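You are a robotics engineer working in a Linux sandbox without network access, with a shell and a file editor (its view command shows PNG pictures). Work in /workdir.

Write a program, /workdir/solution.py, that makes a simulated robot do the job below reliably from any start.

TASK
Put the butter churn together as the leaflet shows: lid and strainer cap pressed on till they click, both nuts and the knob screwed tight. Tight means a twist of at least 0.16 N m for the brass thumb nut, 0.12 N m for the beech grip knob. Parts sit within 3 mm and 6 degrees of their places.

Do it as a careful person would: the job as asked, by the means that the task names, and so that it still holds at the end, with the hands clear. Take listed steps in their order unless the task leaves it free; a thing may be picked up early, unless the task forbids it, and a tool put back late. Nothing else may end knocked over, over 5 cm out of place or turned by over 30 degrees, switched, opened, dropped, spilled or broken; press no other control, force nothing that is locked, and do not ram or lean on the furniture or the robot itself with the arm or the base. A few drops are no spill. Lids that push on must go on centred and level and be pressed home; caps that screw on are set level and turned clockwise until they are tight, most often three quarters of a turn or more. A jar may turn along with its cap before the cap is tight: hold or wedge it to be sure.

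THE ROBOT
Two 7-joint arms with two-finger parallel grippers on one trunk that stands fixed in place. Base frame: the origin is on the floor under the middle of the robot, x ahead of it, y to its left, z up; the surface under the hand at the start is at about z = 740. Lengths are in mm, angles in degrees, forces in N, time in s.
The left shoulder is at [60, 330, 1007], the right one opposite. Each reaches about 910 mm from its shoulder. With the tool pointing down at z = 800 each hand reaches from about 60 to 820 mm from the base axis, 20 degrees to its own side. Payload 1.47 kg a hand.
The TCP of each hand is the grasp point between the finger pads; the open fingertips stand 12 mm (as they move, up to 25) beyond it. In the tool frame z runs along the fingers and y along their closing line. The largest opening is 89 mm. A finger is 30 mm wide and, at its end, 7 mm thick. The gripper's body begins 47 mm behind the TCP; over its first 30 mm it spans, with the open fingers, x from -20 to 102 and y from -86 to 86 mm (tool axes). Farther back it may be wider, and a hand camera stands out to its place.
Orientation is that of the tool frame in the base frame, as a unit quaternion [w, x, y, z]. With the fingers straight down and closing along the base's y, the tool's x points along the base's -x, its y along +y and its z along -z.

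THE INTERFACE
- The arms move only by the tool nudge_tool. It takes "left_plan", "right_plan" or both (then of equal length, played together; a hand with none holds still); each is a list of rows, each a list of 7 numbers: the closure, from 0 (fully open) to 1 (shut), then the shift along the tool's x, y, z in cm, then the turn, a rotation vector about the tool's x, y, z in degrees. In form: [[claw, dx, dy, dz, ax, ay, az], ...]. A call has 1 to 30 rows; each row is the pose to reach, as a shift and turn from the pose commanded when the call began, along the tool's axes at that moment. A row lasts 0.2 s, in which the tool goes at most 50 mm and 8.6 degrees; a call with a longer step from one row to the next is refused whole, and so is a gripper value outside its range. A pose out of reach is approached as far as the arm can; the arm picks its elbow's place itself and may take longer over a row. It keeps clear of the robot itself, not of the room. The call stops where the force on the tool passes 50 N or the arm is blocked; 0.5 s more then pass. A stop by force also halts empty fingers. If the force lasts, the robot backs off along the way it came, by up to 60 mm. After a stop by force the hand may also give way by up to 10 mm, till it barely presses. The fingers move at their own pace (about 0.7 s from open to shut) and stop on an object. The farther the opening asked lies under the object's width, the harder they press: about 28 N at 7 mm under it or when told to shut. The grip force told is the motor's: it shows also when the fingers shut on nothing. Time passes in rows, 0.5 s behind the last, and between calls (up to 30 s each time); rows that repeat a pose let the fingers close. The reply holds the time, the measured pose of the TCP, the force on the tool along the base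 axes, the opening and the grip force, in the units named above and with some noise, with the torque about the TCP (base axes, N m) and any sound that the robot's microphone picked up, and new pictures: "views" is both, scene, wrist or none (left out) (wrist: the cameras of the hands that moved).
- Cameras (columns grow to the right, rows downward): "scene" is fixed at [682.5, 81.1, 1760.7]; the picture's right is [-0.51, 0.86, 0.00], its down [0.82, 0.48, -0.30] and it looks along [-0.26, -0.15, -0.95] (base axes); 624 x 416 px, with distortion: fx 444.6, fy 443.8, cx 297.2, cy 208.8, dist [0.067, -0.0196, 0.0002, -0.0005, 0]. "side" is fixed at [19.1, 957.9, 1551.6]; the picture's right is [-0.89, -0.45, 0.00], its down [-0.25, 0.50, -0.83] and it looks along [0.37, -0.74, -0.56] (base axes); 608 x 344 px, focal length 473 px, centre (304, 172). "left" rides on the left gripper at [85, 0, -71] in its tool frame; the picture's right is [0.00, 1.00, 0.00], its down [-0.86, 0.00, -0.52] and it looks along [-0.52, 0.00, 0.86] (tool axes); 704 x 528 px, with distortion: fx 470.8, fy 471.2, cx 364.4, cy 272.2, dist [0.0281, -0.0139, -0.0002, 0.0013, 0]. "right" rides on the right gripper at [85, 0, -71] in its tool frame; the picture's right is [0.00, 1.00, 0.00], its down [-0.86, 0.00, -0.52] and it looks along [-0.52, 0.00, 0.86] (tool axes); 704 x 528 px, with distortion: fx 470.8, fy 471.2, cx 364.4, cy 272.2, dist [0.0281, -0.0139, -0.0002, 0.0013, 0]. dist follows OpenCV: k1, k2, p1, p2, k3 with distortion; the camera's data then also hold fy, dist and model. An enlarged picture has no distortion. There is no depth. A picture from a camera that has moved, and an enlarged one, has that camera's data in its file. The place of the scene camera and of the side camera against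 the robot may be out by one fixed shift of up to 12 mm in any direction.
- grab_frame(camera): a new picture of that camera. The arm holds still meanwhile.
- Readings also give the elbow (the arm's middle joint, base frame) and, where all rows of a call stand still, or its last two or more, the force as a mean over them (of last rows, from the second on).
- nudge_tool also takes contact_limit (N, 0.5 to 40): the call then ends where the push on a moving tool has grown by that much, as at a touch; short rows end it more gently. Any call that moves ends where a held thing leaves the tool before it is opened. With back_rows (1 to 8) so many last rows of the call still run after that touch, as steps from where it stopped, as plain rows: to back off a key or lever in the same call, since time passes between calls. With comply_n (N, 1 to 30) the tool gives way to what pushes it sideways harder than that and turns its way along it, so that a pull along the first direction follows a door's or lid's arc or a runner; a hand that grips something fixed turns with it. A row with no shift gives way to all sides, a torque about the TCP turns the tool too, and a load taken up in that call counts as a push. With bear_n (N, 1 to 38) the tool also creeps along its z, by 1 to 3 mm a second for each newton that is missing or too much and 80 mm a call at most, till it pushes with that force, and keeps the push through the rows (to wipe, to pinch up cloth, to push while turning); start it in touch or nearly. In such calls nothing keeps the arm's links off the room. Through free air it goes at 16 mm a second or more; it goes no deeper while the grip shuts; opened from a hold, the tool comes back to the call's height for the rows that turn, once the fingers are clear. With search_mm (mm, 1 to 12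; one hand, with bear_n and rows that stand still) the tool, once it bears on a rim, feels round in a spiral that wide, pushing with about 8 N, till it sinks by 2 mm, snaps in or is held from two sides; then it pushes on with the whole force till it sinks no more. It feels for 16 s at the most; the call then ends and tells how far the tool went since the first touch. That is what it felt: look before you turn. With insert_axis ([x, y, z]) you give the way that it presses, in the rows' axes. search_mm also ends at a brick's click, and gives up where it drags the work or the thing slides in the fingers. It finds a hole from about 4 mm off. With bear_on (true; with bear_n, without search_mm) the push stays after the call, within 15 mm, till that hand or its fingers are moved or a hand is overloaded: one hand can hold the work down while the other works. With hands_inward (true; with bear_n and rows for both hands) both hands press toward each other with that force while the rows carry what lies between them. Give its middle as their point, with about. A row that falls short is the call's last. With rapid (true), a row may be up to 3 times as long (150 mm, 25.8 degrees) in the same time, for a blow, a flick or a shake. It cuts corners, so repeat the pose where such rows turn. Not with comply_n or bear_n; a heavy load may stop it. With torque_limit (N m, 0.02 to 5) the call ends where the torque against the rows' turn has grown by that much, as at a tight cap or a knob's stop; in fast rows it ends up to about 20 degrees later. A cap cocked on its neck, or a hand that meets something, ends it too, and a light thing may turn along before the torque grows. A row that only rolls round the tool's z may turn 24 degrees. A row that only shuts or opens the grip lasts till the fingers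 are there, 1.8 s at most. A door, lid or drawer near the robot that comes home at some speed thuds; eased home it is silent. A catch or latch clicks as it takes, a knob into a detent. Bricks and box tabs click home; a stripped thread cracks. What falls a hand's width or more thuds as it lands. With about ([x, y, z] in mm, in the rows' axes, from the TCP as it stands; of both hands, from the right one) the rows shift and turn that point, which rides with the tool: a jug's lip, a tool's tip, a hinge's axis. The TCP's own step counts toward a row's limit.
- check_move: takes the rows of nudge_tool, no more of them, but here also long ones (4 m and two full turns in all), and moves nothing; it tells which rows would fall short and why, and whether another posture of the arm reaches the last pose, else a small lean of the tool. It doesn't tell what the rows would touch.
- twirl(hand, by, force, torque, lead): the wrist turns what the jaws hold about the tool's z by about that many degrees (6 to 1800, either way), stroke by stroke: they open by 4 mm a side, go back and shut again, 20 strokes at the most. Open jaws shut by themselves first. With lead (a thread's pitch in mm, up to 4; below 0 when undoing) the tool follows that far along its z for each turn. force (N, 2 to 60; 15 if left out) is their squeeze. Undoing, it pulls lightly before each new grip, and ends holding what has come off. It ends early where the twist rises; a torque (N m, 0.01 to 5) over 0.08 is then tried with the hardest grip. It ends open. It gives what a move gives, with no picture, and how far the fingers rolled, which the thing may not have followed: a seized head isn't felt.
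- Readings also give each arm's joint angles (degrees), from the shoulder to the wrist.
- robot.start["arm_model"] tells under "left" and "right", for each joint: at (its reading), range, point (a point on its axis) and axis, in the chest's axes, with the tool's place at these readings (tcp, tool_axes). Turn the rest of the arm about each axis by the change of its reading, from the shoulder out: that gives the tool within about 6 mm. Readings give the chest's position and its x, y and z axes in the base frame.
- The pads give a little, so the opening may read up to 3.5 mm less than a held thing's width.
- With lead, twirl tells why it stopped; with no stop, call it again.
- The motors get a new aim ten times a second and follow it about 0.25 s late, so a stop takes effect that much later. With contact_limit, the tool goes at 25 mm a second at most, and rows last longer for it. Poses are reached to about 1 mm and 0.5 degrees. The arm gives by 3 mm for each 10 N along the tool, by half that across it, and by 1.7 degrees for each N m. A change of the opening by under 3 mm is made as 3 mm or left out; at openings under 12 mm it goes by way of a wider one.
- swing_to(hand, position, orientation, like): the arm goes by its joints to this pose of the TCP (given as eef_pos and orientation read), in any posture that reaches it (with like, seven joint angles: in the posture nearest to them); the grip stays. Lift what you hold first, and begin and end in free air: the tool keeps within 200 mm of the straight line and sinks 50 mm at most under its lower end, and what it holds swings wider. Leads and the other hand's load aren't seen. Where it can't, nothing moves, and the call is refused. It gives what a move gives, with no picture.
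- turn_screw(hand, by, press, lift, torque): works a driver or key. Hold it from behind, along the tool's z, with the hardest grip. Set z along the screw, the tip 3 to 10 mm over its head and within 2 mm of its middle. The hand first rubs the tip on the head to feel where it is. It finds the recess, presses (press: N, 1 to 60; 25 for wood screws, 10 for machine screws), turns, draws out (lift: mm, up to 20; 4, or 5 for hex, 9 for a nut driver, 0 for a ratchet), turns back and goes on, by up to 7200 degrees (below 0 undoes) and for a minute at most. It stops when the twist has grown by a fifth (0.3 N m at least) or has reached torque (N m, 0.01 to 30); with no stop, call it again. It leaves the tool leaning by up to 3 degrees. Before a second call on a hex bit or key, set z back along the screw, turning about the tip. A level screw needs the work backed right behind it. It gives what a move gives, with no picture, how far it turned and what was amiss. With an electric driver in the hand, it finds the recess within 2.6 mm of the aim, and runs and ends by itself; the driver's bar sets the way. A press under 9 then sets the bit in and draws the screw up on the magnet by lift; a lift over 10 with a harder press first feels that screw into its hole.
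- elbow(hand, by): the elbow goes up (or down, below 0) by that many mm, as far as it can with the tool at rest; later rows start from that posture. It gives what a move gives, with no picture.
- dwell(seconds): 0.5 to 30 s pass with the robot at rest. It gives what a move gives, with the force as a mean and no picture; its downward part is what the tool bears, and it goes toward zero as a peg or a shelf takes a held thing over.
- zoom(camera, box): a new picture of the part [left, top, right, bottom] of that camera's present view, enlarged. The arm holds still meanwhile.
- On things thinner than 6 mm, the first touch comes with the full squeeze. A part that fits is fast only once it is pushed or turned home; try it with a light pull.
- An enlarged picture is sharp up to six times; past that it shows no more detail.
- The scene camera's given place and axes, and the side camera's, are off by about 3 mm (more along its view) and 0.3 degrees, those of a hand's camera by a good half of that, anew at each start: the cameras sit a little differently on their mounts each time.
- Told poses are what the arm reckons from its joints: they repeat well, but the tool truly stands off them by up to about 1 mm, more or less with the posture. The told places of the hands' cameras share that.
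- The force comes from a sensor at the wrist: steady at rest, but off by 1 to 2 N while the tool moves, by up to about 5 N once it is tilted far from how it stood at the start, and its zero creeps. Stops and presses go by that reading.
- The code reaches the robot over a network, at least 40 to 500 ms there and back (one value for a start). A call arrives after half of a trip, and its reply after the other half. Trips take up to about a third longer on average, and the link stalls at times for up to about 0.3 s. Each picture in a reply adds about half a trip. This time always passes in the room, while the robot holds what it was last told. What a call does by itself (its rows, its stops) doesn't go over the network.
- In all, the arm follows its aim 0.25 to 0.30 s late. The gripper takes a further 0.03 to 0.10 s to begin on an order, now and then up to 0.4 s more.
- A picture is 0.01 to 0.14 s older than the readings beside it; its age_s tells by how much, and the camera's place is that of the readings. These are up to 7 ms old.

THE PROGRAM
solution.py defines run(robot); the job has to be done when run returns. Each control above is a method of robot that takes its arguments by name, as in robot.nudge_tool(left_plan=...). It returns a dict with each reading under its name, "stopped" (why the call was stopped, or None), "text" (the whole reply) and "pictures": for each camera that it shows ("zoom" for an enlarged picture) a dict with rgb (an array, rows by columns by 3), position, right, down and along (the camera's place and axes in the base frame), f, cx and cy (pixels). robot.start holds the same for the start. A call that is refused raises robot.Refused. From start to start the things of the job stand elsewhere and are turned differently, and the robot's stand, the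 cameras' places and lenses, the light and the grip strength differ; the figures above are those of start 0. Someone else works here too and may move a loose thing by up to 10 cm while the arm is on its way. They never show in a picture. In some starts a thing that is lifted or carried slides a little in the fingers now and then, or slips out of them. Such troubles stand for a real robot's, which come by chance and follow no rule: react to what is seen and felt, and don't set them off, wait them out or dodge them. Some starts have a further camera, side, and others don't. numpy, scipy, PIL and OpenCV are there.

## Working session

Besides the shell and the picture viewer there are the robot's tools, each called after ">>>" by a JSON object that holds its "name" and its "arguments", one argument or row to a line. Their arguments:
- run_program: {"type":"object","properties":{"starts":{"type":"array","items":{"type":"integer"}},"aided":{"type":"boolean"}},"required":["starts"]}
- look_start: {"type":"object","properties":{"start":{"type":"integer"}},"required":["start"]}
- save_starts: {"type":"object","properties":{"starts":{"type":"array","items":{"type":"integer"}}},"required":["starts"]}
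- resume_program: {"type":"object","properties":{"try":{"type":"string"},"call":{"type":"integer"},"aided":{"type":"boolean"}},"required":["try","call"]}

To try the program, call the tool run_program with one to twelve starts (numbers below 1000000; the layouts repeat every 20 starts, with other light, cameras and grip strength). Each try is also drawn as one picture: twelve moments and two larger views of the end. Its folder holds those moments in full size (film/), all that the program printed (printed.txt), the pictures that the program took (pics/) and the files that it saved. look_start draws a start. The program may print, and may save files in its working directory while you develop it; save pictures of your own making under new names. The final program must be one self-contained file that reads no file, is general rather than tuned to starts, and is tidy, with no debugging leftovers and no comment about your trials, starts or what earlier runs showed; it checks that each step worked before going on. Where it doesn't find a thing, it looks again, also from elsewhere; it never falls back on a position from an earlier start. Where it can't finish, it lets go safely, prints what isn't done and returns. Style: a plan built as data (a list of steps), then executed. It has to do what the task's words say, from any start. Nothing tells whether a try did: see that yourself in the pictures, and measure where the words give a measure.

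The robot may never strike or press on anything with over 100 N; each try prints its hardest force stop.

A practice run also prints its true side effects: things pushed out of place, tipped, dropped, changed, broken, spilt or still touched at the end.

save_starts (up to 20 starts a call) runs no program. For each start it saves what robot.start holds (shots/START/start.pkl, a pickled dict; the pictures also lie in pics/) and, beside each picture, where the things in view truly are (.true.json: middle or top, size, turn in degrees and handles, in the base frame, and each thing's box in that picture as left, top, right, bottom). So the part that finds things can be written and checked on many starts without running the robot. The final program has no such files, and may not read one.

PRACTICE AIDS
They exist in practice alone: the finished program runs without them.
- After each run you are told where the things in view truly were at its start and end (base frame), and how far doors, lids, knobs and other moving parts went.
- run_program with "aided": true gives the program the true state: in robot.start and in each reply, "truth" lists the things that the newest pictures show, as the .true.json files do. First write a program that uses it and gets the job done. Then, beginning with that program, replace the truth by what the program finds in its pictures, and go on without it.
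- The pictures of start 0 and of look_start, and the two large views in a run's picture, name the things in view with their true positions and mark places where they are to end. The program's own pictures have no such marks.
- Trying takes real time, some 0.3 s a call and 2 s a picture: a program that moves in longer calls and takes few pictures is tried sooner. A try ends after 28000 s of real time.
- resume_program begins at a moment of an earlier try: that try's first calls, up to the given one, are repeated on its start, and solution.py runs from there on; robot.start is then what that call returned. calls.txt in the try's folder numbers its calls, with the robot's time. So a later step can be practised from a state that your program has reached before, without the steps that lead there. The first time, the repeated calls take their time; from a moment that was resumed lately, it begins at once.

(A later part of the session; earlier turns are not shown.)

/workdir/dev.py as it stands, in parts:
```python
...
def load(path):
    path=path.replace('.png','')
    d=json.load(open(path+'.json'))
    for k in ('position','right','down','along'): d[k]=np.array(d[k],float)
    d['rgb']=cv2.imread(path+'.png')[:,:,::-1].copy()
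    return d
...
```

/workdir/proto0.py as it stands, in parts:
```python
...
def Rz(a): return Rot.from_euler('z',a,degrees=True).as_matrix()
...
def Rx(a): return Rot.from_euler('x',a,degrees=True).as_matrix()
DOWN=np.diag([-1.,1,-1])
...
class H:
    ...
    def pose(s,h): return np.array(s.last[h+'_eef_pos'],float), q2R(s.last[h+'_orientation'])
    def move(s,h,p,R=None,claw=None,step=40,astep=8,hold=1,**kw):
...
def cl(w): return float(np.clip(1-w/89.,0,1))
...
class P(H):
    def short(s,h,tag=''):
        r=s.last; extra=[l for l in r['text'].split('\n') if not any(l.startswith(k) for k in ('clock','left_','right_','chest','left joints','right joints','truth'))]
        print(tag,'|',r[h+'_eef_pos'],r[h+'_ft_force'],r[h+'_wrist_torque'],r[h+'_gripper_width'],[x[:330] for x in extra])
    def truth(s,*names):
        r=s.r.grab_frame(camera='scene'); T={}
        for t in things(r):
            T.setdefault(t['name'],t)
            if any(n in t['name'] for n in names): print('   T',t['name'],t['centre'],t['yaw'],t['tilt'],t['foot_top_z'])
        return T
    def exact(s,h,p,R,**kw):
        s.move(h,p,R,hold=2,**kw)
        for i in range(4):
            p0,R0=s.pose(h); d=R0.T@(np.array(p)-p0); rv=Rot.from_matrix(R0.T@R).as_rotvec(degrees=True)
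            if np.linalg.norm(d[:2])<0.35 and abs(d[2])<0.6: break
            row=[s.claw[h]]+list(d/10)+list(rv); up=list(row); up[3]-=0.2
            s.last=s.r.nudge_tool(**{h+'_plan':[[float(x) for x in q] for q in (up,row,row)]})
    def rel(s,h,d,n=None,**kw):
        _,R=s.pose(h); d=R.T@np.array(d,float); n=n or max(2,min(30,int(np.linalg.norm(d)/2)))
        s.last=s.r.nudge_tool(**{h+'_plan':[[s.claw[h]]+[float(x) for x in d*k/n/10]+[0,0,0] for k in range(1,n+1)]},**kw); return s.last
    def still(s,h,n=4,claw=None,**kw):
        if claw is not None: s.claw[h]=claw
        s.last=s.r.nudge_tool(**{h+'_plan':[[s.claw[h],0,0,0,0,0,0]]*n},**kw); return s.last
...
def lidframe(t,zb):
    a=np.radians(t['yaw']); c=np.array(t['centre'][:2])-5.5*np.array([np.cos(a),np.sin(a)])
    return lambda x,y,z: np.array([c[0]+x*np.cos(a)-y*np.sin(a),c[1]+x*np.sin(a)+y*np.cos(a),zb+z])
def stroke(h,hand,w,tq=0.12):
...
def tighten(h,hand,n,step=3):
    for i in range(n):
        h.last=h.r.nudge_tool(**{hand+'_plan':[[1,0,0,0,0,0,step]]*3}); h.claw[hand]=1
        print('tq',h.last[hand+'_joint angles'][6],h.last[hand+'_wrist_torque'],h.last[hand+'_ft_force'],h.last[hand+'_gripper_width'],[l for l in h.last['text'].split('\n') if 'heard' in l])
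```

```bash
cd /workdir; grep -v "462.0, -284" runs/015_start0/printed.txt | head -19 | cut -c1-300; tail -1 runs/015_start0/calls.txt
```

```text
[532.1  14.5]
over | [523.3, 87.4, 932.8] [0.4, 0.8, -0.7] [-0.16, 0.07, -0.05] 3.2 []
[73.4, 18.1, -66.4, 120.8, 70.2, 68.1, 59.8]
touch | [522.9, 86.9, 903.1] [0.4, 0.6, -0.4] [-0.1, 0.05, -0.05] 3.2 []
press | [523.9, 87.7, 902.1] [-1.0, 1.6, 4.4] [-0.19, -0.02, -0.03] 3.2 []
   T glass churn jar [532.0, 14.0, 811.0] -103.0 0 [740.0, 882.0]
   T brass thumb nut [508.0, -39.0, 964.0] -105.0 0 [956.0, 973.0]
stroke | [507.1, -39.0, 992.0] [-1.5, -2.3, 0.9] [-0.11, -0.08, 0.03] 22.3 []
     [159.9, -21.6, -117.6, 97.8, -19.3, 73.0, 150.4] 380.9
stroke | [507.3, -39.0, 991.5] [0.5, 1.4, -2.1] [-0.08, -0.08, -0.01] 22.8 []
     [160.4, -21.3, -118.3, 97.8, -18.9, 72.8, 159.2] 391.6
stroke | [507.4, -38.7, 991.6] [0.5, 1.2, -2.1] [-0.09, -0.09, -0.01] 22.1 []
     [160.8, -21.4, -118.7, 97.6, -18.9, 73.0, 160.1] 402.0
stroke | [506.4, -37.6, 994.7] [-0.9, 0.6, 0.8] [-0.06, -0.05, 0.0] 14.7 ['stopped in row 7 (right hand): the held thing left the tool; the commanded pose is now the measured one']
     [150.4, -53.0, -85.1, 94.4, -52.3, 91.1, -36.1] 409.6
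   T glass churn jar [532.0, 14.0, 811.0] -103.0 0 [740.0, 882.0]
   T brass thumb nut [508.0, -39.0, 961.0] -68.0 0 [953.0, 970.0]
tq -32.8 [-0.08, -0.08, 0.0] [-0.4, 0.6, -0.3] 0.0 []
tq -29.1 [-0.08, -0.07, 0.01] [-0.4, 0.6, -0.2] 0.0 []
213 428.3 s grab_frame
```

```bash
cd /workdir; cat proto0.py > solution.py; cat >> solution.py <<'E'
def run(robot):
    h=P(robot); L='left'; Rr='right'; h.claw[L]=cl(16); h.claw[Rr]=cl(34)
    T=h.truth()
    F=lidframe(T['red churn lid'],870); J=F(0,0,0)[:2]; print(J)
    h.move(L,[480,300,1050],Rz(180)@DOWN); h.move(L,[480,300,1050],Rz(270)@DOWN)
    RL=Rx(-45)@Rz(270)@DOWN
    tip=lambda p: p-RL[:,2]*25
    h.move(L,tip(F(-130,-9,90)),RL,claw=cl(4)); h.exact(L,tip(F(-32,-9,45)),RL,step=20); h.short(L,'over'); print(h.last['left_joint angles'])
    h.rel(L,[0,0,-30],contact_limit=3); h.short(L,'touch')
    h.rel(L,[0,0,-3],n=3); h.short(L,'press'); h.truth('jar')
    robot.grab_frame(camera=L); robot.grab_frame(camera='side')
    h.exact(Rr,F(54,-24,962.5+25-870),h.pose(Rr)[1]); h.short(Rr,'low')
    for i in range(8):
        s=stroke(h,Rr,22.3,0.06); 
        if s: break
    h.truth('jar','nut')
    tighten(h,Rr,14,4)
    h.truth('jar','nut'); h.short(L,'left')
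E
```

```text
(no output)
```

>>> {"name": "resume_program", "arguments": {
  "try": "013_start0",
  "call": 178,
  "aided": true
}}

```text
start 0: the program ran to its end; ended at 401 s after 33 calls; force stops 0; side effects: ch lid is still touched; ch nut0 is still touched; picture: runs/016_start0/film.png
truly, at the start (base frame, mm): glass churn jar middle [532.0, 14.0, 811.0], turned -103.0 degrees; beech dasher middle [439.0, 204.0, 828.0], turned -76.0 degrees; brass washer middle [582.0, -298.0, 755.0], turned -59.0 degrees; brass pinion middle [453.0, -189.0, 748.0], turned -87.0 degrees; crank wheel middle [615.0, -184.0, 795.0], turned -106.0 degrees; red bearing bar middle [382.0, -248.0, 749.0], turned 28.0 degrees; red churn lid middle [594.0, 211.0, 786.0], turned -90.0 degrees; brass thumb nut middle [522.0, -236.0, 748.0], turned -106.0 degrees; brass thumb nut middle [462.0, -284.0, 748.0], turned -97.0 degrees; white strainer cap middle [469.0, 339.0, 748.0], turned -98.0 degrees; beech grip knob middle [574.0, 337.0, 768.0], turned -126.0 degrees; washer rest middle [582.0, -298.0, 747.0], turned -59.0 degrees; dasher block middle [439.0, 204.0, 753.0], turned -96.0 degrees
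truly, at the end (base frame, mm): glass churn jar middle [532.0, 14.0, 811.0], turned -103.0 degrees; beech dasher middle [532.0, 14.0, 830.0], turned -90.0 degrees; brass washer middle [532.0, 14.0, 892.0], turned 180.0 degrees; brass pinion middle [533.0, 14.0, 901.0], turned -90.0 degrees; crank wheel middle [532.0, -54.0, 924.0], turned 167.0 degrees; red bearing bar middle [532.0, -39.0, 951.0], turned 89.0 degrees; red churn lid middle [532.0, 9.0, 917.0], turned -91.0 degrees; brass thumb nut middle [508.0, -39.0, 964.0], turned 172.0 degrees; brass thumb nut middle [462.0, -284.0, 748.0], turned -97.0 degrees; white strainer cap middle [469.0, 339.0, 748.0], turned -98.0 degrees; beech grip knob middle [574.0, 337.0, 768.0], turned -126.0 degrees; dasher block middle [439.0, 204.0, 753.0], turned -96.0 degrees; leaflet middle [798.0, -20.0, 873.0], turned -91.0 degrees; washer rest middle [582.0, -298.0, 747.0], turned -59.0 degrees
[532.1  14.5]
over | [523.4, 64.1, 932.5] [0.3, 0.6, -0.9] [-0.15, 0.04, -0.03] 3.2 []
[75.2, 19.4, -65.6, 119.9, 72.3, 66.9, 61.4]
touch | [523.3, 64.0, 914.3] [0.2, 0.3, 0.0] [-0.12, 0.03, -0.01] 3.2 ["stopped in row 11 (left hand): the force on the tool changed by as much as was asked; the commanded pose now lies on the row's line, as far along as the tool got"]
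press | [523.4, 64.0, 914.3] [-0.9, 0.6, 5.2] [-0.13, 0.08, -0.05] 2.8 []
   T glass churn jar [532.0, 14.0, 811.0] -103.0 0 [740.0, 882.0]
low | [506.9, -38.9, 987.6] [-0.4, 0.7, 0.0] [-0.08, -0.07, 0.01] 34.5 []
stroke | [506.7, -38.8, 987.3] [-0.3, 1.1, 0.2] [-0.17, -0.1, 0.0] 22.8 ['stopped in row 5 (right hand): the torque grew by the amount asked; the commanded pose is now the measured one']
     [152.2, -63.7, -78.2, 94.1, -61.9, 98.6, -118.1] 381.8
   T glass churn jar [532.0, 14.0, 811.0] -103.0 0 [740.0, 882.0]
   T brass thumb nut [508.0, -39.0, 964.0] -132.0 0 [956.0, 973.0]
   T brass thumb nut [462.0, -284.0, 748.0] -97.0 0 [740.0, 757.0]
tq -114.3 [-0.09, -0.08, 0.02] [-0.5, 1.1, 0.0] 22.8 []
tq -110.5 [-0.14, -0.09, 0.01] [-0.5, 1.2, 0.0] 22.8 []
tq -106.9 [-0.14, -0.1, 0.01] [-0.4, 0.9, -0.1] 22.8 []
tq -103.2 [-0.12, -0.09, 0.02] [-0.5, 1.0, -0.1] 22.8 []
tq -99.1 [-0.11, -0.06, 0.02] [-0.5, 1.2, 0.4] 22.8 []
tq -95.4 [-0.14, -0.13, 0.01] [-0.7, 1.1, 0.1] 22.8 []
tq -91.8 [-0.12, -0.04, 0.02] [-0.1, 0.9, 0.0] 22.8 []
tq -87.6 [-0.11, -0.04, 0.0] [-0.1, 0.9, 0.1] 22.8 []
tq -84.0 [-0.14, -0.08, 0.02] [-0.5, 1.0, 0.2] 22.8 []
tq -80.3 [-0.12, -0.06, 0.01] [-0.1, 1.4, -0.1] 22.8 []
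tq -76.5 [-0.11, -0.04, 0.01] [0.1, 1.1, 0.1] 22.8 []
tq -72.7 [-0.09, -0.02, 0.03] [0.0, 0.8, -0.2] 22.8 []
tq -69.0 [-0.05, -0.04, 0.02] [0.0, 0.7, -0.1] 22.8 []
tq -65.2 [-0.08, -0.08, 0.01] [-0.3, 0.8, -0.2] 22.8 []
   T glass churn jar [532.0, 14.0, 811.0] -103.0 0 [740.0, 882.0]
   T brass thumb nut [508.0, -39.0, 964.0] 172.0 0 [955.0, 972.0]
   T brass thumb nut [462.0, -284.0, 748.0] -97.0 0 [740.0, 757.0]
left | [524.4, 64.4, 914.4] [0.6, 0.7, 0.8] [-0.1, 0.07, -0.06] 3.9 []
```

```bash
cd /workdir; ls; cat proto0.py
```

```text
dev.py
lib0.py
mont.py
pics
proto0.py
runs
shots
solution.py
start0
tab.py
import numpy as np, cv2, math
from scipy.spatial.transform import Rotation as Rot
def q2R(q): return Rot.from_quat([q[1],q[2],q[3],q[0]]).as_matrix()
def R2q(R):
    q=Rot.from_matrix(R).as_quat(); return [float(q[3]),float(q[0]),float(q[1]),float(q[2])]
def Rz(a): return Rot.from_euler('z',a,degrees=True).as_matrix()
def Ry(a): return Rot.from_euler('y',a,degrees=True).as_matrix()
def Rx(a): return Rot.from_euler('x',a,degrees=True).as_matrix()
DOWN=np.diag([-1.,1,-1])
CAM=np.array([85.,0,-71]); CAMZ=np.array([-0.5165,0,0.8563])
class H:
    def __init__(s,robot):
        s.r=robot; s.last=robot.start; s.claw={'left':0.,'right':0.}
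    def pose(s,h): return np.array(s.last[h+'_eef_pos'],float), q2R(s.last[h+'_orientation'])
    def move(s,h,p,R=None,claw=None,step=40,astep=8,hold=1,**kw):
        p0,R0=s.pose(h)
        if R is None: R=R0
        if claw is not None: s.claw[h]=claw
        d=R0.T@(np.array(p,float)-p0); rv=Rot.from_matrix(R0.T@R).as_rotvec(degrees=True)
        n=max(1,int(math.ceil(max(np.linalg.norm(d)/step,np.linalg.norm(rv)/astep))))
        if n+hold>30:
            f=0.5
            s.move(h,p0+R0@d*f,R0@Rot.from_rotvec(rv*f,degrees=True).as_matrix(),step=step,astep=astep,hold=0)
            return s.move(h,p,R,step=step,astep=astep,hold=hold,**kw)
        rows=[[s.claw[h]]+list(d*min(k,n)/n/10)+list(rv*min(k,n)/n) for k in range(1,n+hold+1)]
        rows=[[float(x) for x in r] for r in rows]
        s.last=s.r.nudge_tool(**{h+'_plan':rows},**kw)
        if s.last['stopped']: print('STOP',s.last['stopped'])
        return s.last
    def look(s,h,target,R,dist,**kw):
        p=np.array(target,float)-R@(CAM+CAMZ*dist)
        return s.move(h,p,R,**kw)
def proj(pic,P):
    d=np.atleast_2d(np.array(P,float))-pic['position']
    x=d@pic['right']; y=d@pic['down']; z=d@pic['along']; x=x/z; y=y/z
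    if pic.get('dist') is not None:
        k1,k2,p1,p2,k3=pic['dist']; r2=x*x+y*y; g=1+k1*r2+k2*r2*r2+k3*r2**3
        x,y=x*g+2*p1*x*y+p2*(r2+2*x*x), y*g+p1*(r2+2*y*y)+2*p2*x*y
    return np.stack([pic['cx']+pic['f']*x,pic['cy']+pic.get('fy',pic['f'])*y],1)
def zoom_at(robot,hand,target,half):
    pic=robot.grab_frame(camera=hand)['pictures'][hand]
    u,v=proj(pic,target)[0]; dist=(np.array(target)-pic['position'])@pic['along']
    b=half*pic['f']/dist
    box=[int(max(0,u-b*4/3)),int(max(0,v-b)),int(min(704,u+b*4/3)),int(min(528,v+b))]
    return robot.zoom(camera=hand,box=box)
def things(r):
    t=r['truth']
    if isinstance(t,dict): t=t['things']
    return t
def look_R(along,down):
    a=np.array(along,float); a/=np.linalg.norm(a); d=np.array(down,float); d-=a*(d@a); d/=np.linalg.norm(d)
    r=np.cross(d,a)
    C=np.stack([r,d,a],1)
    Ct=np.stack([[0,1,0],[-0.8563,0,-0.5165],CAMZ],1)
    U,_,Vt=np.linalg.svd(C@Ct.T); return U@Vt
def cl(w): return float(np.clip(1-w/89.,0,1))
def e(w): return float(np.interp(w,[8,16,26,36,50,70,88.8],[25,25.1,24.9,24.2,22.7,18.5,12.2]))
np.set_printoptions(precision=1,suppress=True)
class P(H):
    def short(s,h,tag=''):
        r=s.last; extra=[l for l in r['text'].split('\n') if not any(l.startswith(k) for k in ('clock','left_','right_','chest','left joints','right joints','truth'))]
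        print(tag,'|',r[h+'_eef_pos'],r[h+'_ft_force'],r[h+'_wrist_torque'],r[h+'_gripper_width'],[x[:330] for x in extra])
    def truth(s,*names):
        r=s.r.grab_frame(camera='scene'); T={}
        for t in things(r):
            T.setdefault(t['name'],t)
            if any(n in t['name'] for n in names): print('   T',t['name'],t['centre'],t['yaw'],t['tilt'],t['foot_top_z'])
        return T
    def exact(s,h,p,R,**kw):
        s.move(h,p,R,hold=2,**kw)
        for i in range(4):
            p0,R0=s.pose(h); d=R0.T@(np.array(p)-p0); rv=Rot.from_matrix(R0.T@R).as_rotvec(degrees=True)
            if np.linalg.norm(d[:2])<0.35 and abs(d[2])<0.6: break
            row=[s.claw[h]]+list(d/10)+list(rv); up=list(row); up[3]-=0.2
            s.last=s.r.nudge_tool(**{h+'_plan':[[float(x) for x in q] for q in (up,row,row)]})
    def rel(s,h,d,n=None,**kw):
        _,R=s.pose(h); d=R.T@np.array(d,float); n=n or max(2,min(30,int(np.linalg.norm(d)/2)))
        s.last=s.r.nudge_tool(**{h+'_plan':[[s.claw[h]]+[float(x) for x in d*k/n/10]+[0,0,0] for k in range(1,n+1)]},**kw); return s.last
    def still(s,h,n=4,claw=None,**kw):
        if claw is not None: s.claw[h]=claw
        s.last=s.r.nudge_tool(**{h+'_plan':[[s.claw[h],0,0,0,0,0,0]]*n},**kw); return s.last
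    def pick(s,h,xy,tipz,yaw,w,pre,up=1060):
        R=Rz(yaw)@DOWN; z=tipz+e(w)
        s.move(h,[xy[0],xy[1],max(z+40,1030)],R,claw=cl(pre)); s.exact(h,[xy[0],xy[1],z],R,step=25)
        s.still(h,5,claw=1); s.short(h,'grip')
        s.move(h,[xy[0],xy[1],z+30],R,step=10); s.move(h,[xy[0],xy[1],up],R,step=25)
def lidframe(t,zb):
    a=np.radians(t['yaw']); c=np.array(t['centre'][:2])-5.5*np.array([np.cos(a),np.sin(a)])
    return lambda x,y,z: np.array([c[0]+x*np.cos(a)-y*np.sin(a),c[1]+x*np.sin(a)+y*np.cos(a),zb+z])
def stroke(h,hand,w,tq=0.12):
    sg=1 if hand=='right' else -1
    j=sg*h.last[hand+'_joint angles'][6]
    back=j+160; rows=[]; o=cl(w+7)
    nb=int(math.ceil(abs(back)/23.5)); nf=14
    if abs(back)>5:
        rows=[[o,0,0,0,0,0,0]]+[[o,0,0,0,0,0,-back*k/nb] for k in range(1,nb+1)]
        h.last=h.r.nudge_tool(**{hand+'_plan':rows})
    rows=[[cl(w-8),0,0,0,0,0,0]]*2+[[cl(w-8),0,0,0,0,0,320*k/nf] for k in range(1,nf+1)]
    h.last=h.r.nudge_tool(**{hand+'_plan':rows},torque_limit=tq); h.claw[hand]=cl(w-8)
    h.short(hand,'stroke'); print('    ',h.last[hand+'_joint angles'],h.last['clock'])
    return h.last['stopped']
def tighten(h,hand,n,step=3):
    for i in range(n):
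        h.last=h.r.nudge_tool(**{hand+'_plan':[[1,0,0,0,0,0,step]]*3}); h.claw[hand]=1
        print('tq',h.last[hand+'_joint angles'][6],h.last[hand+'_wrist_torque'],h.last[hand+'_ft_force'],h.last[hand+'_gripper_width'],[l for l in h.last['text'].split('\n') if 'heard' in l])
```

```bash
cd /workdir; diff proto0.py solution.py | head -80; cat dev.py; cat mont.py; ls runs; tail -30 runs/016_start0/printed.txt
```

```text
105a106,123
> def run(robot):
>     h=P(robot); L='left'; Rr='right'; h.claw[L]=cl(16); h.claw[Rr]=cl(34)
>     T=h.truth()
>     F=lidframe(T['red churn lid'],870); J=F(0,0,0)[:2]; print(J)
>     h.move(L,[480,300,1050],Rz(180)@DOWN); h.move(L,[480,300,1050],Rz(270)@DOWN)
>     RL=Rx(-45)@Rz(270)@DOWN
>     tip=lambda p: p-RL[:,2]*25
>     h.move(L,tip(F(-130,-9,90)),RL,claw=cl(4)); h.exact(L,tip(F(-32,-9,45)),RL,step=20); h.short(L,'over'); print(h.last['left_joint angles'])
>     h.rel(L,[0,0,-30],contact_limit=3); h.short(L,'touch')
>     h.rel(L,[0,0,-3],n=3); h.short(L,'press'); h.truth('jar')
>     robot.grab_frame(camera=L); robot.grab_frame(camera='side')
>     h.exact(Rr,F(54,-24,962.5+25-870),h.pose(Rr)[1]); h.short(Rr,'low')
>     for i in range(8):
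>         s=stroke(h,Rr,22.3,0.06); 
>         if s: break
>     h.truth('jar','nut')
>     tighten(h,Rr,14,4)
>     h.truth('jar','nut'); h.short(L,'left')
import json,numpy as np,cv2,glob,os
from lib0 import *
def load(path):
    path=path.replace('.png','')
    d=json.load(open(path+'.json'))
    for k in ('position','right','down','along'): d[k]=np.array(d[k],float)
    d['rgb']=cv2.imread(path+'.png')[:,:,::-1].copy()
    return d
def ray(p,u,v):
    d=p['along']+p['right']*(u-p['cx'])/p['f']+p['down']*(v-p['cy'])/p.get('fy',p['f']); return d/np.linalg.norm(d)
def tri(obs):
    A=np.zeros((3,3));b=np.zeros(3)
    for p,u,v in obs:
        d=ray(p,u,v); M=np.eye(3)-np.outer(d,d); A+=M; b+=M@p['position']
    return np.linalg.solve(A,b)
def un(p,u,v,w):  # montage (rotated, width w) -> picture pixel
    H,W=p['rgb'].shape[:2]; s=min(w/W,int(w*.75)/H); return p,W-u/s-0.5,H-v/s-0.5
import sys,glob
from PIL import Image, ImageDraw
def mont(files,out,cols=3,w=660,rot=False):
    ims=[Image.open(f).convert('RGB') for f in files]
    h=int(w*0.75)
    W=Image.new('RGB',(cols*w,((len(ims)+cols-1)//cols)*h))
    for k,i in enumerate(ims):
        s=min(w/i.size[0],h/i.size[1]); i=i.resize((int(i.size[0]*s),int(i.size[1]*s)),Image.LANCZOS)
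        if rot: i=i.rotate(180)
        ImageDraw.Draw(i).text((3,3),files[k].split('/')[-1],fill=(255,255,0))
        W.paste(i,(k%cols*w,k//cols*h))
    W.save(out)
if __name__=='__main__':
    a=sys.argv[1:]
    mont(a[4:],a[0],int(a[1]),int(a[2]),a[3]=='1')
002_start1
003_start1
004_start0
005_start2
006_start0
007_start0
008_start0
009_start0
010_start0
011_start0
012_start0
013_start0
014_start0
015_start0
016_start0
[532.1  14.5]
over | [523.4, 64.1, 932.5] [0.3, 0.6, -0.9] [-0.15, 0.04, -0.03] 3.2 []
[75.2, 19.4, -65.6, 119.9, 72.3, 66.9, 61.4]
touch | [523.3, 64.0, 914.3] [0.2, 0.3, 0.0] [-0.12, 0.03, -0.01] 3.2 ["stopped in row 11 (left hand): the force on the tool changed by as much as was asked; the commanded pose now lies on the row's line, as far along as the tool got"]
press | [523.4, 64.0, 914.3] [-0.9, 0.6, 5.2] [-0.13, 0.08, -0.05] 2.8 []
   T glass churn jar [532.0, 14.0, 811.0] -103.0 0 [740.0, 882.0]
low | [506.9, -38.9, 987.6] [-0.4, 0.7, 0.0] [-0.08, -0.07, 0.01] 34.5 []
stroke | [506.7, -38.8, 987.3] [-0.3, 1.1, 0.2] [-0.17, -0.1, 0.0] 22.8 ['stopped in row 5 (right hand): the torque grew by the amount asked; the commanded pose is now the measured one']
     [152.2, -63.7, -78.2, 94.1, -61.9, 98.6, -118.1] 381.8
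   T glass churn jar [532.0, 14.0, 811.0] -103.0 0 [740.0, 882.0]
   T brass thumb nut [508.0, -39.0, 964.0] -132.0 0 [956.0, 973.0]
   T brass thumb nut [462.0, -284.0, 748.0] -97.0 0 [740.0, 757.0]
tq -114.3 [-0.09, -0.08, 0.02] [-0.5, 1.1, 0.0] 22.8 []
tq -110.5 [-0.14, -0.09, 0.01] [-0.5, 1.2, 0.0] 22.8 []
tq -106.9 [-0.14, -0.1, 0.01] [-0.4, 0.9, -0.1] 22.8 []
tq -103.2 [-0.12, -0.09, 0.02] [-0.5, 1.0, -0.1] 22.8 []
tq -99.1 [-0.11, -0.06, 0.02] [-0.5, 1.2, 0.4] 22.8 []
tq -95.4 [-0.14, -0.13, 0.01] [-0.7, 1.1, 0.1] 22.8 []
tq -91.8 [-0.12, -0.04, 0.02] [-0.1, 0.9, 0.0] 22.8 []
tq -87.6 [-0.11, -0.04, 0.0] [-0.1, 0.9, 0.1] 22.8 []
tq -84.0 [-0.14, -0.08, 0.02] [-0.5, 1.0, 0.2] 22.8 []
tq -80.3 [-0.12, -0.06, 0.01] [-0.1, 1.4, -0.1] 22.8 []
tq -76.5 [-0.11, -0.04, 0.01] [0.1, 1.1, 0.1] 22.8 []
tq -72.7 [-0.09, -0.02, 0.03] [0.0, 0.8, -0.2] 22.8 []
tq -69.0 [-0.05, -0.04, 0.02] [0.0, 0.7, -0.1] 22.8 []
tq -65.2 [-0.08, -0.08, 0.01] [-0.3, 0.8, -0.2] 22.8 []
   T glass churn jar [532.0, 14.0, 811.0] -103.0 0 [740.0, 882.0]
   T brass thumb nut [508.0, -39.0, 964.0] 172.0 0 [955.0, 972.0]
   T brass thumb nut [462.0, -284.0, 748.0] -97.0 0 [740.0, 757.0]
left | [524.4, 64.4, 914.4] [0.6, 0.7, 0.8] [-0.1, 0.07, -0.06] 3.9 []
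```

```bash
cd /workdir; tail -32 runs/016_start0/calls.txt | cut -c1-200; ls runs/016_start0 runs/016_start0/pics; cat runs/016_start0/*.txt | tail -5 | cut -c1-300
```

```text
180 357.4 s nudge_tool
181 360.7 s nudge_tool
182 362.8 s nudge_tool
183 365.1 s nudge_tool
184 366.4 s nudge_tool
185 369.3 s nudge_tool
186 370.6 s nudge_tool
187 370.8 s grab_frame
188 371.0 s grab_frame
189 371.3 s grab_frame
190 372.7 s nudge_tool
191 374.0 s nudge_tool
192 375.3 s nudge_tool
193 376.6 s nudge_tool
194 380.0 s nudge_tool
195 381.8 s nudge_tool
196 382.0 s grab_frame
197 383.4 s nudge_tool
198 384.7 s nudge_tool
199 386.0 s nudge_tool
200 387.3 s nudge_tool
201 388.6 s nudge_tool
202 389.9 s nudge_tool
203 391.2 s nudge_tool
204 392.5 s nudge_tool
205 393.8 s nudge_tool
206 395.1 s nudge_tool
207 396.4 s nudge_tool
208 397.7 s nudge_tool
209 399.0 s nudge_tool
210 400.3 s nudge_tool
211 400.4 s grab_frame
runs/016_start0:
calls.txt
film
film.png
pics
printed.txt
solution.py

runs/016_start0/pics:
222_scene.json
222_scene.png
223_scene.json
223_scene.png
231_scene.json
231_scene.png
232_left.json
232_left.png
233_side.json
233_side.png
240_scene.json
240_scene.png
255_scene.json
255_scene.png
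tq -65.2 [-0.08, -0.08, 0.01] [-0.3, 0.8, -0.2] 22.8 []
   T glass churn jar [532.0, 14.0, 811.0] -103.0 0 [740.0, 882.0]
   T brass thumb nut [508.0, -39.0, 964.0] 172.0 0 [955.0, 972.0]
   T brass thumb nut [462.0, -284.0, 748.0] -97.0 0 [740.0, 757.0]
left | [524.4, 64.4, 914.4] [0.6, 0.7, 0.8] [-0.1, 0.07, -0.06] 3.9 []
```

View /workdir/start0/pics/000_scene.png

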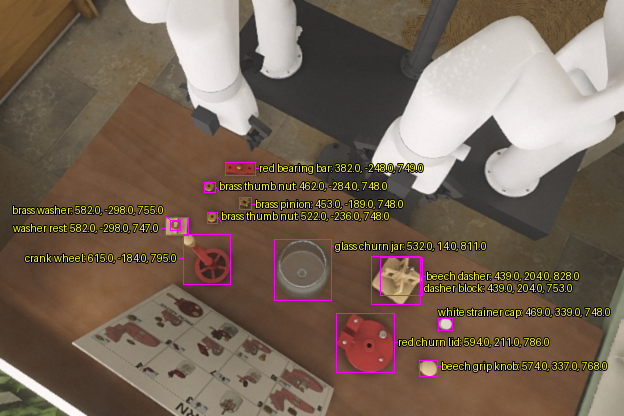

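```bash
cd /workdir; cat proto0.py > solution.py; cat >> solution.py <<'EOF'
def run(robot):
    h=P(robot); L='left'; Rr='right'; h.claw[L]=cl(4); h.claw[Rr]=cl(14)
    _,RL=h.pose(L)
    h.still(L,6,bear_n=10,bear_on=True,insert_axis=[float(x) for x in RL.T@np.array([0,0,-1.])]); h.short(L,'bear')
    for i in range(8):
        s=stroke(h,Rr,22.3,0.12); h.short(L,'   left')
        if s: break
    h.truth('jar','nut')
    tighten(h,Rr,12,3)
    h.truth('jar','nut'); h.short(L,'left')
EOF
```

```text
(no output)
```

>>> {"name": "resume_program", "arguments": {
  "try": "016_start0",
  "call": 211,
  "aided": true
}}

```text
start 0: the program ran to its end; ended at 459 s after 25 calls; force stops 0; side effects: ch lid is still touched; ch nut0 is still touched; picture: runs/017_start0/film.png
truly, at the start (base frame, mm): glass churn jar middle [532.0, 14.0, 811.0], turned -103.0 degrees; beech dasher middle [439.0, 204.0, 828.0], turned -76.0 degrees; brass washer middle [582.0, -298.0, 755.0], turned -59.0 degrees; brass pinion middle [453.0, -189.0, 748.0], turned -87.0 degrees; crank wheel middle [615.0, -184.0, 795.0], turned -106.0 degrees; red bearing bar middle [382.0, -248.0, 749.0], turned 28.0 degrees; red churn lid middle [594.0, 211.0, 786.0], turned -90.0 degrees; brass thumb nut middle [522.0, -236.0, 748.0], turned -106.0 degrees; brass thumb nut middle [462.0, -284.0, 748.0], turned -97.0 degrees; white strainer cap middle [469.0, 339.0, 748.0], turned -98.0 degrees; beech grip knob middle [574.0, 337.0, 768.0], turned -126.0 degrees; washer rest middle [582.0, -298.0, 747.0], turned -59.0 degrees; dasher block middle [439.0, 204.0, 753.0], turned -96.0 degrees
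truly, at the end (base frame, mm): glass churn jar middle [534.0, 13.0, 811.0], turned -105.0 degrees; beech dasher middle [534.0, 13.0, 830.0], turned -92.0 degrees; brass washer middle [534.0, 14.0, 892.0], turned 178.0 degrees; brass pinion middle [534.0, 14.0, 901.0], turned -92.0 degrees; crank wheel middle [531.0, -54.0, 924.0], turned 180.0 degrees; red bearing bar middle [532.0, -39.0, 951.0], turned 87.0 degrees; red churn lid middle [534.0, 8.0, 917.0], turned -93.0 degrees; brass thumb nut middle [507.0, -39.0, 960.0], turned -43.0 degrees; brass thumb nut middle [462.0, -284.0, 748.0], turned -97.0 degrees; white strainer cap middle [469.0, 339.0, 748.0], turned -98.0 degrees; beech grip knob middle [574.0, 337.0, 768.0], turned -126.0 degrees; dasher block middle [439.0, 204.0, 753.0], turned -96.0 degrees; leaflet middle [798.0, -20.0, 873.0], turned -91.0 degrees; washer rest middle [582.0, -298.0, 747.0], turned -59.0 degrees
[523.9, 64.4, 914.0] [-5.1, 2.2, 8.6] [-0.09, 0.16, -0.06] 0.0 []
stroke | [507.1, -39.1, 986.6] [1.4, -1.0, -0.1] [-0.09, -0.09, 0.02] 22.8 []
     [158.3, -22.9, -115.5, 98.6, -21.0, 72.3, 139.7] 409.5
   left | [524.4, 64.4, 914.0] [-3.7, 1.6, 10.2] [-0.13, 0.14, -0.05] 0.0 []
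stroke | [507.3, -38.7, 986.5] [1.3, 1.5, -2.3] [-0.07, -0.09, -0.02] 22.3 []
     [160.4, -21.5, -118.5, 98.5, -19.1, 72.0, 158.7] 418.9
   left | [524.8, 64.3, 914.0] [-2.8, 1.3, 9.7] [-0.15, 0.12, -0.06] 0.0 []
stroke | [507.0, -38.9, 986.3] [0.8, 2.1, -0.1] [-0.09, -0.19, -0.02] 22.8 []
     [160.4, -21.5, -118.5, 98.5, -19.1, 72.0, 159.9] 428.1
   left | [525.0, 64.1, 914.0] [-1.7, 0.4, 8.9] [-0.12, 0.05, -0.05] 0.0 []
stroke | [506.8, -39.2, 986.4] [-0.1, 0.9, -0.2] [-0.15, -0.14, 0.03] 22.8 []
     [160.6, -21.4, -118.7, 98.5, -19.1, 72.1, 159.9] 437.1
   left | [525.5, 64.1, 914.0] [-2.9, 1.0, 9.4] [-0.14, 0.06, -0.02] 0.0 []
stroke | [506.6, -38.6, 987.0] [-0.5, 0.6, 0.0] [-0.16, -0.11, -0.08] 22.3 ['stopped in row 5 (right hand): the torque grew by the amount asked; the commanded pose is now the measured one']
     [152.0, -64.2, -77.8, 94.4, -62.4, 98.7, -114.5] 442.8
   left | [525.6, 63.8, 914.0] [-2.5, 0.6, 9.8] [-0.16, 0.13, 0.0] 0.0 ['stopped in row 5 (right hand): the torque grew by the amount asked; the commanded pose is now the measured one']
   T glass churn jar [534.0, 13.0, 811.0] -105.0 0 [740.0, 882.0]
   T brass thumb nut [508.0, -39.0, 960.0] -42.0 0 [952.0, 969.0]
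   T brass thumb nut [462.0, -284.0, 748.0] -97.0 0 [740.0, 757.0]
tq -111.8 [-0.11, -0.02, 0.13] [-2.2, -0.9, 0.0] 22.1 []
tq -109.3 [-0.14, -0.06, 0.17] [0.1, 1.0, -0.1] 22.3 []
tq -106.5 [-0.1, -0.05, 0.24] [-0.4, 0.8, -0.4] 22.3 []
tq -103.6 [-0.1, -0.02, 0.23] [0.4, 1.3, -0.3] 22.8 []
tq -100.7 [-0.1, -0.04, 0.17] [-0.5, 1.0, -0.4] 22.8 []
tq -97.8 [-0.06, -0.02, 0.16] [-0.5, 3.6, -0.1] 22.8 []
tq -94.9 [-0.03, -0.01, 0.13] [-0.3, 2.0, -0.3] 22.8 []
tq -92.0 [-0.1, -0.04, 0.1] [-0.1, 1.9, -0.2] 22.8 []
tq -89.4 [-0.08, -0.03, 0.09] [0.0, 3.5, -0.4] 22.8 []
tq -86.0 [-0.06, -0.07, 0.04] [-0.3, 3.7, -0.4] 22.3 []
tq -83.2 [0.02, -0.06, 0.09] [-0.6, 3.1, -0.4] 22.3 []
tq -80.3 [-0.05, -0.14, 0.18] [-0.3, 1.4, -0.4] 22.3 []
   T glass churn jar [534.0, 13.0, 811.0] -105.0 0 [740.0, 882.0]
   T brass thumb nut [507.0, -39.0, 960.0] -43.0 0 [952.0, 969.0]
   T brass thumb nut [462.0, -284.0, 748.0] -97.0 0 [740.0, 757.0]
left | [525.8, 63.9, 914.0] [-0.5, -0.3, 10.2] [-0.17, 0.05, -0.06] 0.0 []
```

```bash
cd /workdir; tail -28 runs/017_start0/calls.txt | cut -c1-200; grep -i force runs/0*/printed.txt | grep -i grip | head; python3 - <<'EOF'
import pickle
d=pickle.load(open('shots/3/start.pkl','rb')); print(d.keys()); print(d['text'][:3000])
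EOF
```

```text
209 399.0 s nudge_tool
210 400.3 s nudge_tool
211 400.4 s grab_frame
212 402.4 s nudge_tool
213 404.6 s nudge_tool
214 409.5 s nudge_tool
215 413.2 s nudge_tool
216 418.9 s nudge_tool
217 423.6 s nudge_tool
218 428.1 s nudge_tool
219 432.1 s nudge_tool
220 437.1 s nudge_tool
221 441.1 s nudge_tool
222 442.8 s nudge_tool
223 442.9 s grab_frame
224 444.4 s nudge_tool
225 445.7 s nudge_tool
226 447.0 s nudge_tool
227 448.3 s nudge_tool
228 449.6 s nudge_tool
229 450.9 s nudge_tool
230 452.2 s nudge_tool
231 453.5 s nudge_tool
232 454.8 s nudge_tool
233 456.1 s nudge_tool
234 457.4 s nudge_tool
235 458.6 s nudge_tool
236 458.8 s grab_frame
runs/002_start1/printed.txt:left_gripper_force: 0.0
runs/002_start1/printed.txt:right_gripper_force: 0.0
runs/002_start1/printed.txt:dict_keys(['stopped', 'text', 'clock', 'left_eef_pos', 'left_orientation', 'left_ft_force', 'left_wrist_torque', 'left_gripper_width', 'left_gripper_force', 'left_joint angles', 'left_elbow', 'right_eef_pos', 'right_orientation', 'right_ft_force', 'right_wrist_torque', 'right_gripper_width', 'right_gripper_force', 'right_joint angles', 'right_elbow', "right joints allow a turn about the tool's z of", 'chest position', 'chest axes', 'truth', 'pictures'])
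runs/006_start0/printed.txt:left_gripper_force: 0.1
runs/006_start0/printed.txt:right_gripper_force: 0.0
runs/007_start0/printed.txt:left_gripper_force: 0.0
runs/007_start0/printed.txt:right_gripper_force: 0.0
runs/014_start0/printed.txt:left_gripper_force: 0.0
runs/014_start0/printed.txt:right_gripper_force: 22.8
runs/014_start0/printed.txt:['stopped', 'text', 'clock', 'left_eef_pos', 'left_orientation', 'left_ft_force', 'left_mean force', 'left_wrist_torque', 'left_gripper_width', 'left_gripper_force', 'left_joint angles', 'left_elbow', 'right_eef_pos', 'right_orientation', 'right_ft_force', 'right_mean force', 'right_wrist_torque', 'right_gripper_width', 'right_gripper_force', 'right_joint angles', 'right_elbow', 'chest position', 'chest axes', 'fingers rolled', 'strokes', 'truth', 'pictures']
dict_keys(['stopped', 'text', 'clock', 'left_eef_pos', 'left_orientation', 'left_ft_force', 'left_wrist_torque', 'left_gripper_width', 'left_gripper_force', 'left_joint angles', 'left_elbow', 'right_eef_pos', 'right_orientation', 'right_ft_force', 'right_wrist_torque', 'right_gripper_width', 'right_gripper_force', 'right_joint angles', 'right_elbow', 'chest position', 'chest axes', 'pictures', 'arm_model'])
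clock: 0.0
left_eef_pos: [365.3, 141.7, 1082.9]
left_orientation: [0.0, -0.001, 1.0, 0.0]
left_ft_force: [-0.1, 0.1, 0.0]
left_wrist_torque: [-0.01, -0.03, 0.0]
left_gripper_width: 88.8
left_gripper_force: 0.1
left_joint angles: [53.5, -24.5, -17.1, 120.5, -7.1, 83.1, -141.2]
left_elbow: [27.3, 399.9, 1293.9]
right_eef_pos: [430.1, -171.3, 1026.1]
right_orientation: [0.0, 0.0, 1.0, 0.0]
right_ft_force: [-0.1, 0.0, 0.1]
right_wrist_torque: [0.01, -0.02, 0.0]
right_gripper_width: 88.8
right_gripper_force: 0.0
right_joint angles: [82.4, -24.7, -50.0, 121.7, -19.3, 75.6, -139.9]
right_elbow: [88.0, -426.0, 1286.9]
chest position: [-0.1, 0.0, 1007.1]
chest axes: [[1.0, 0.0004, 0.0], [-0.0004, 1.0, 0.0], [0.0, 0.0, 1.0]]
```

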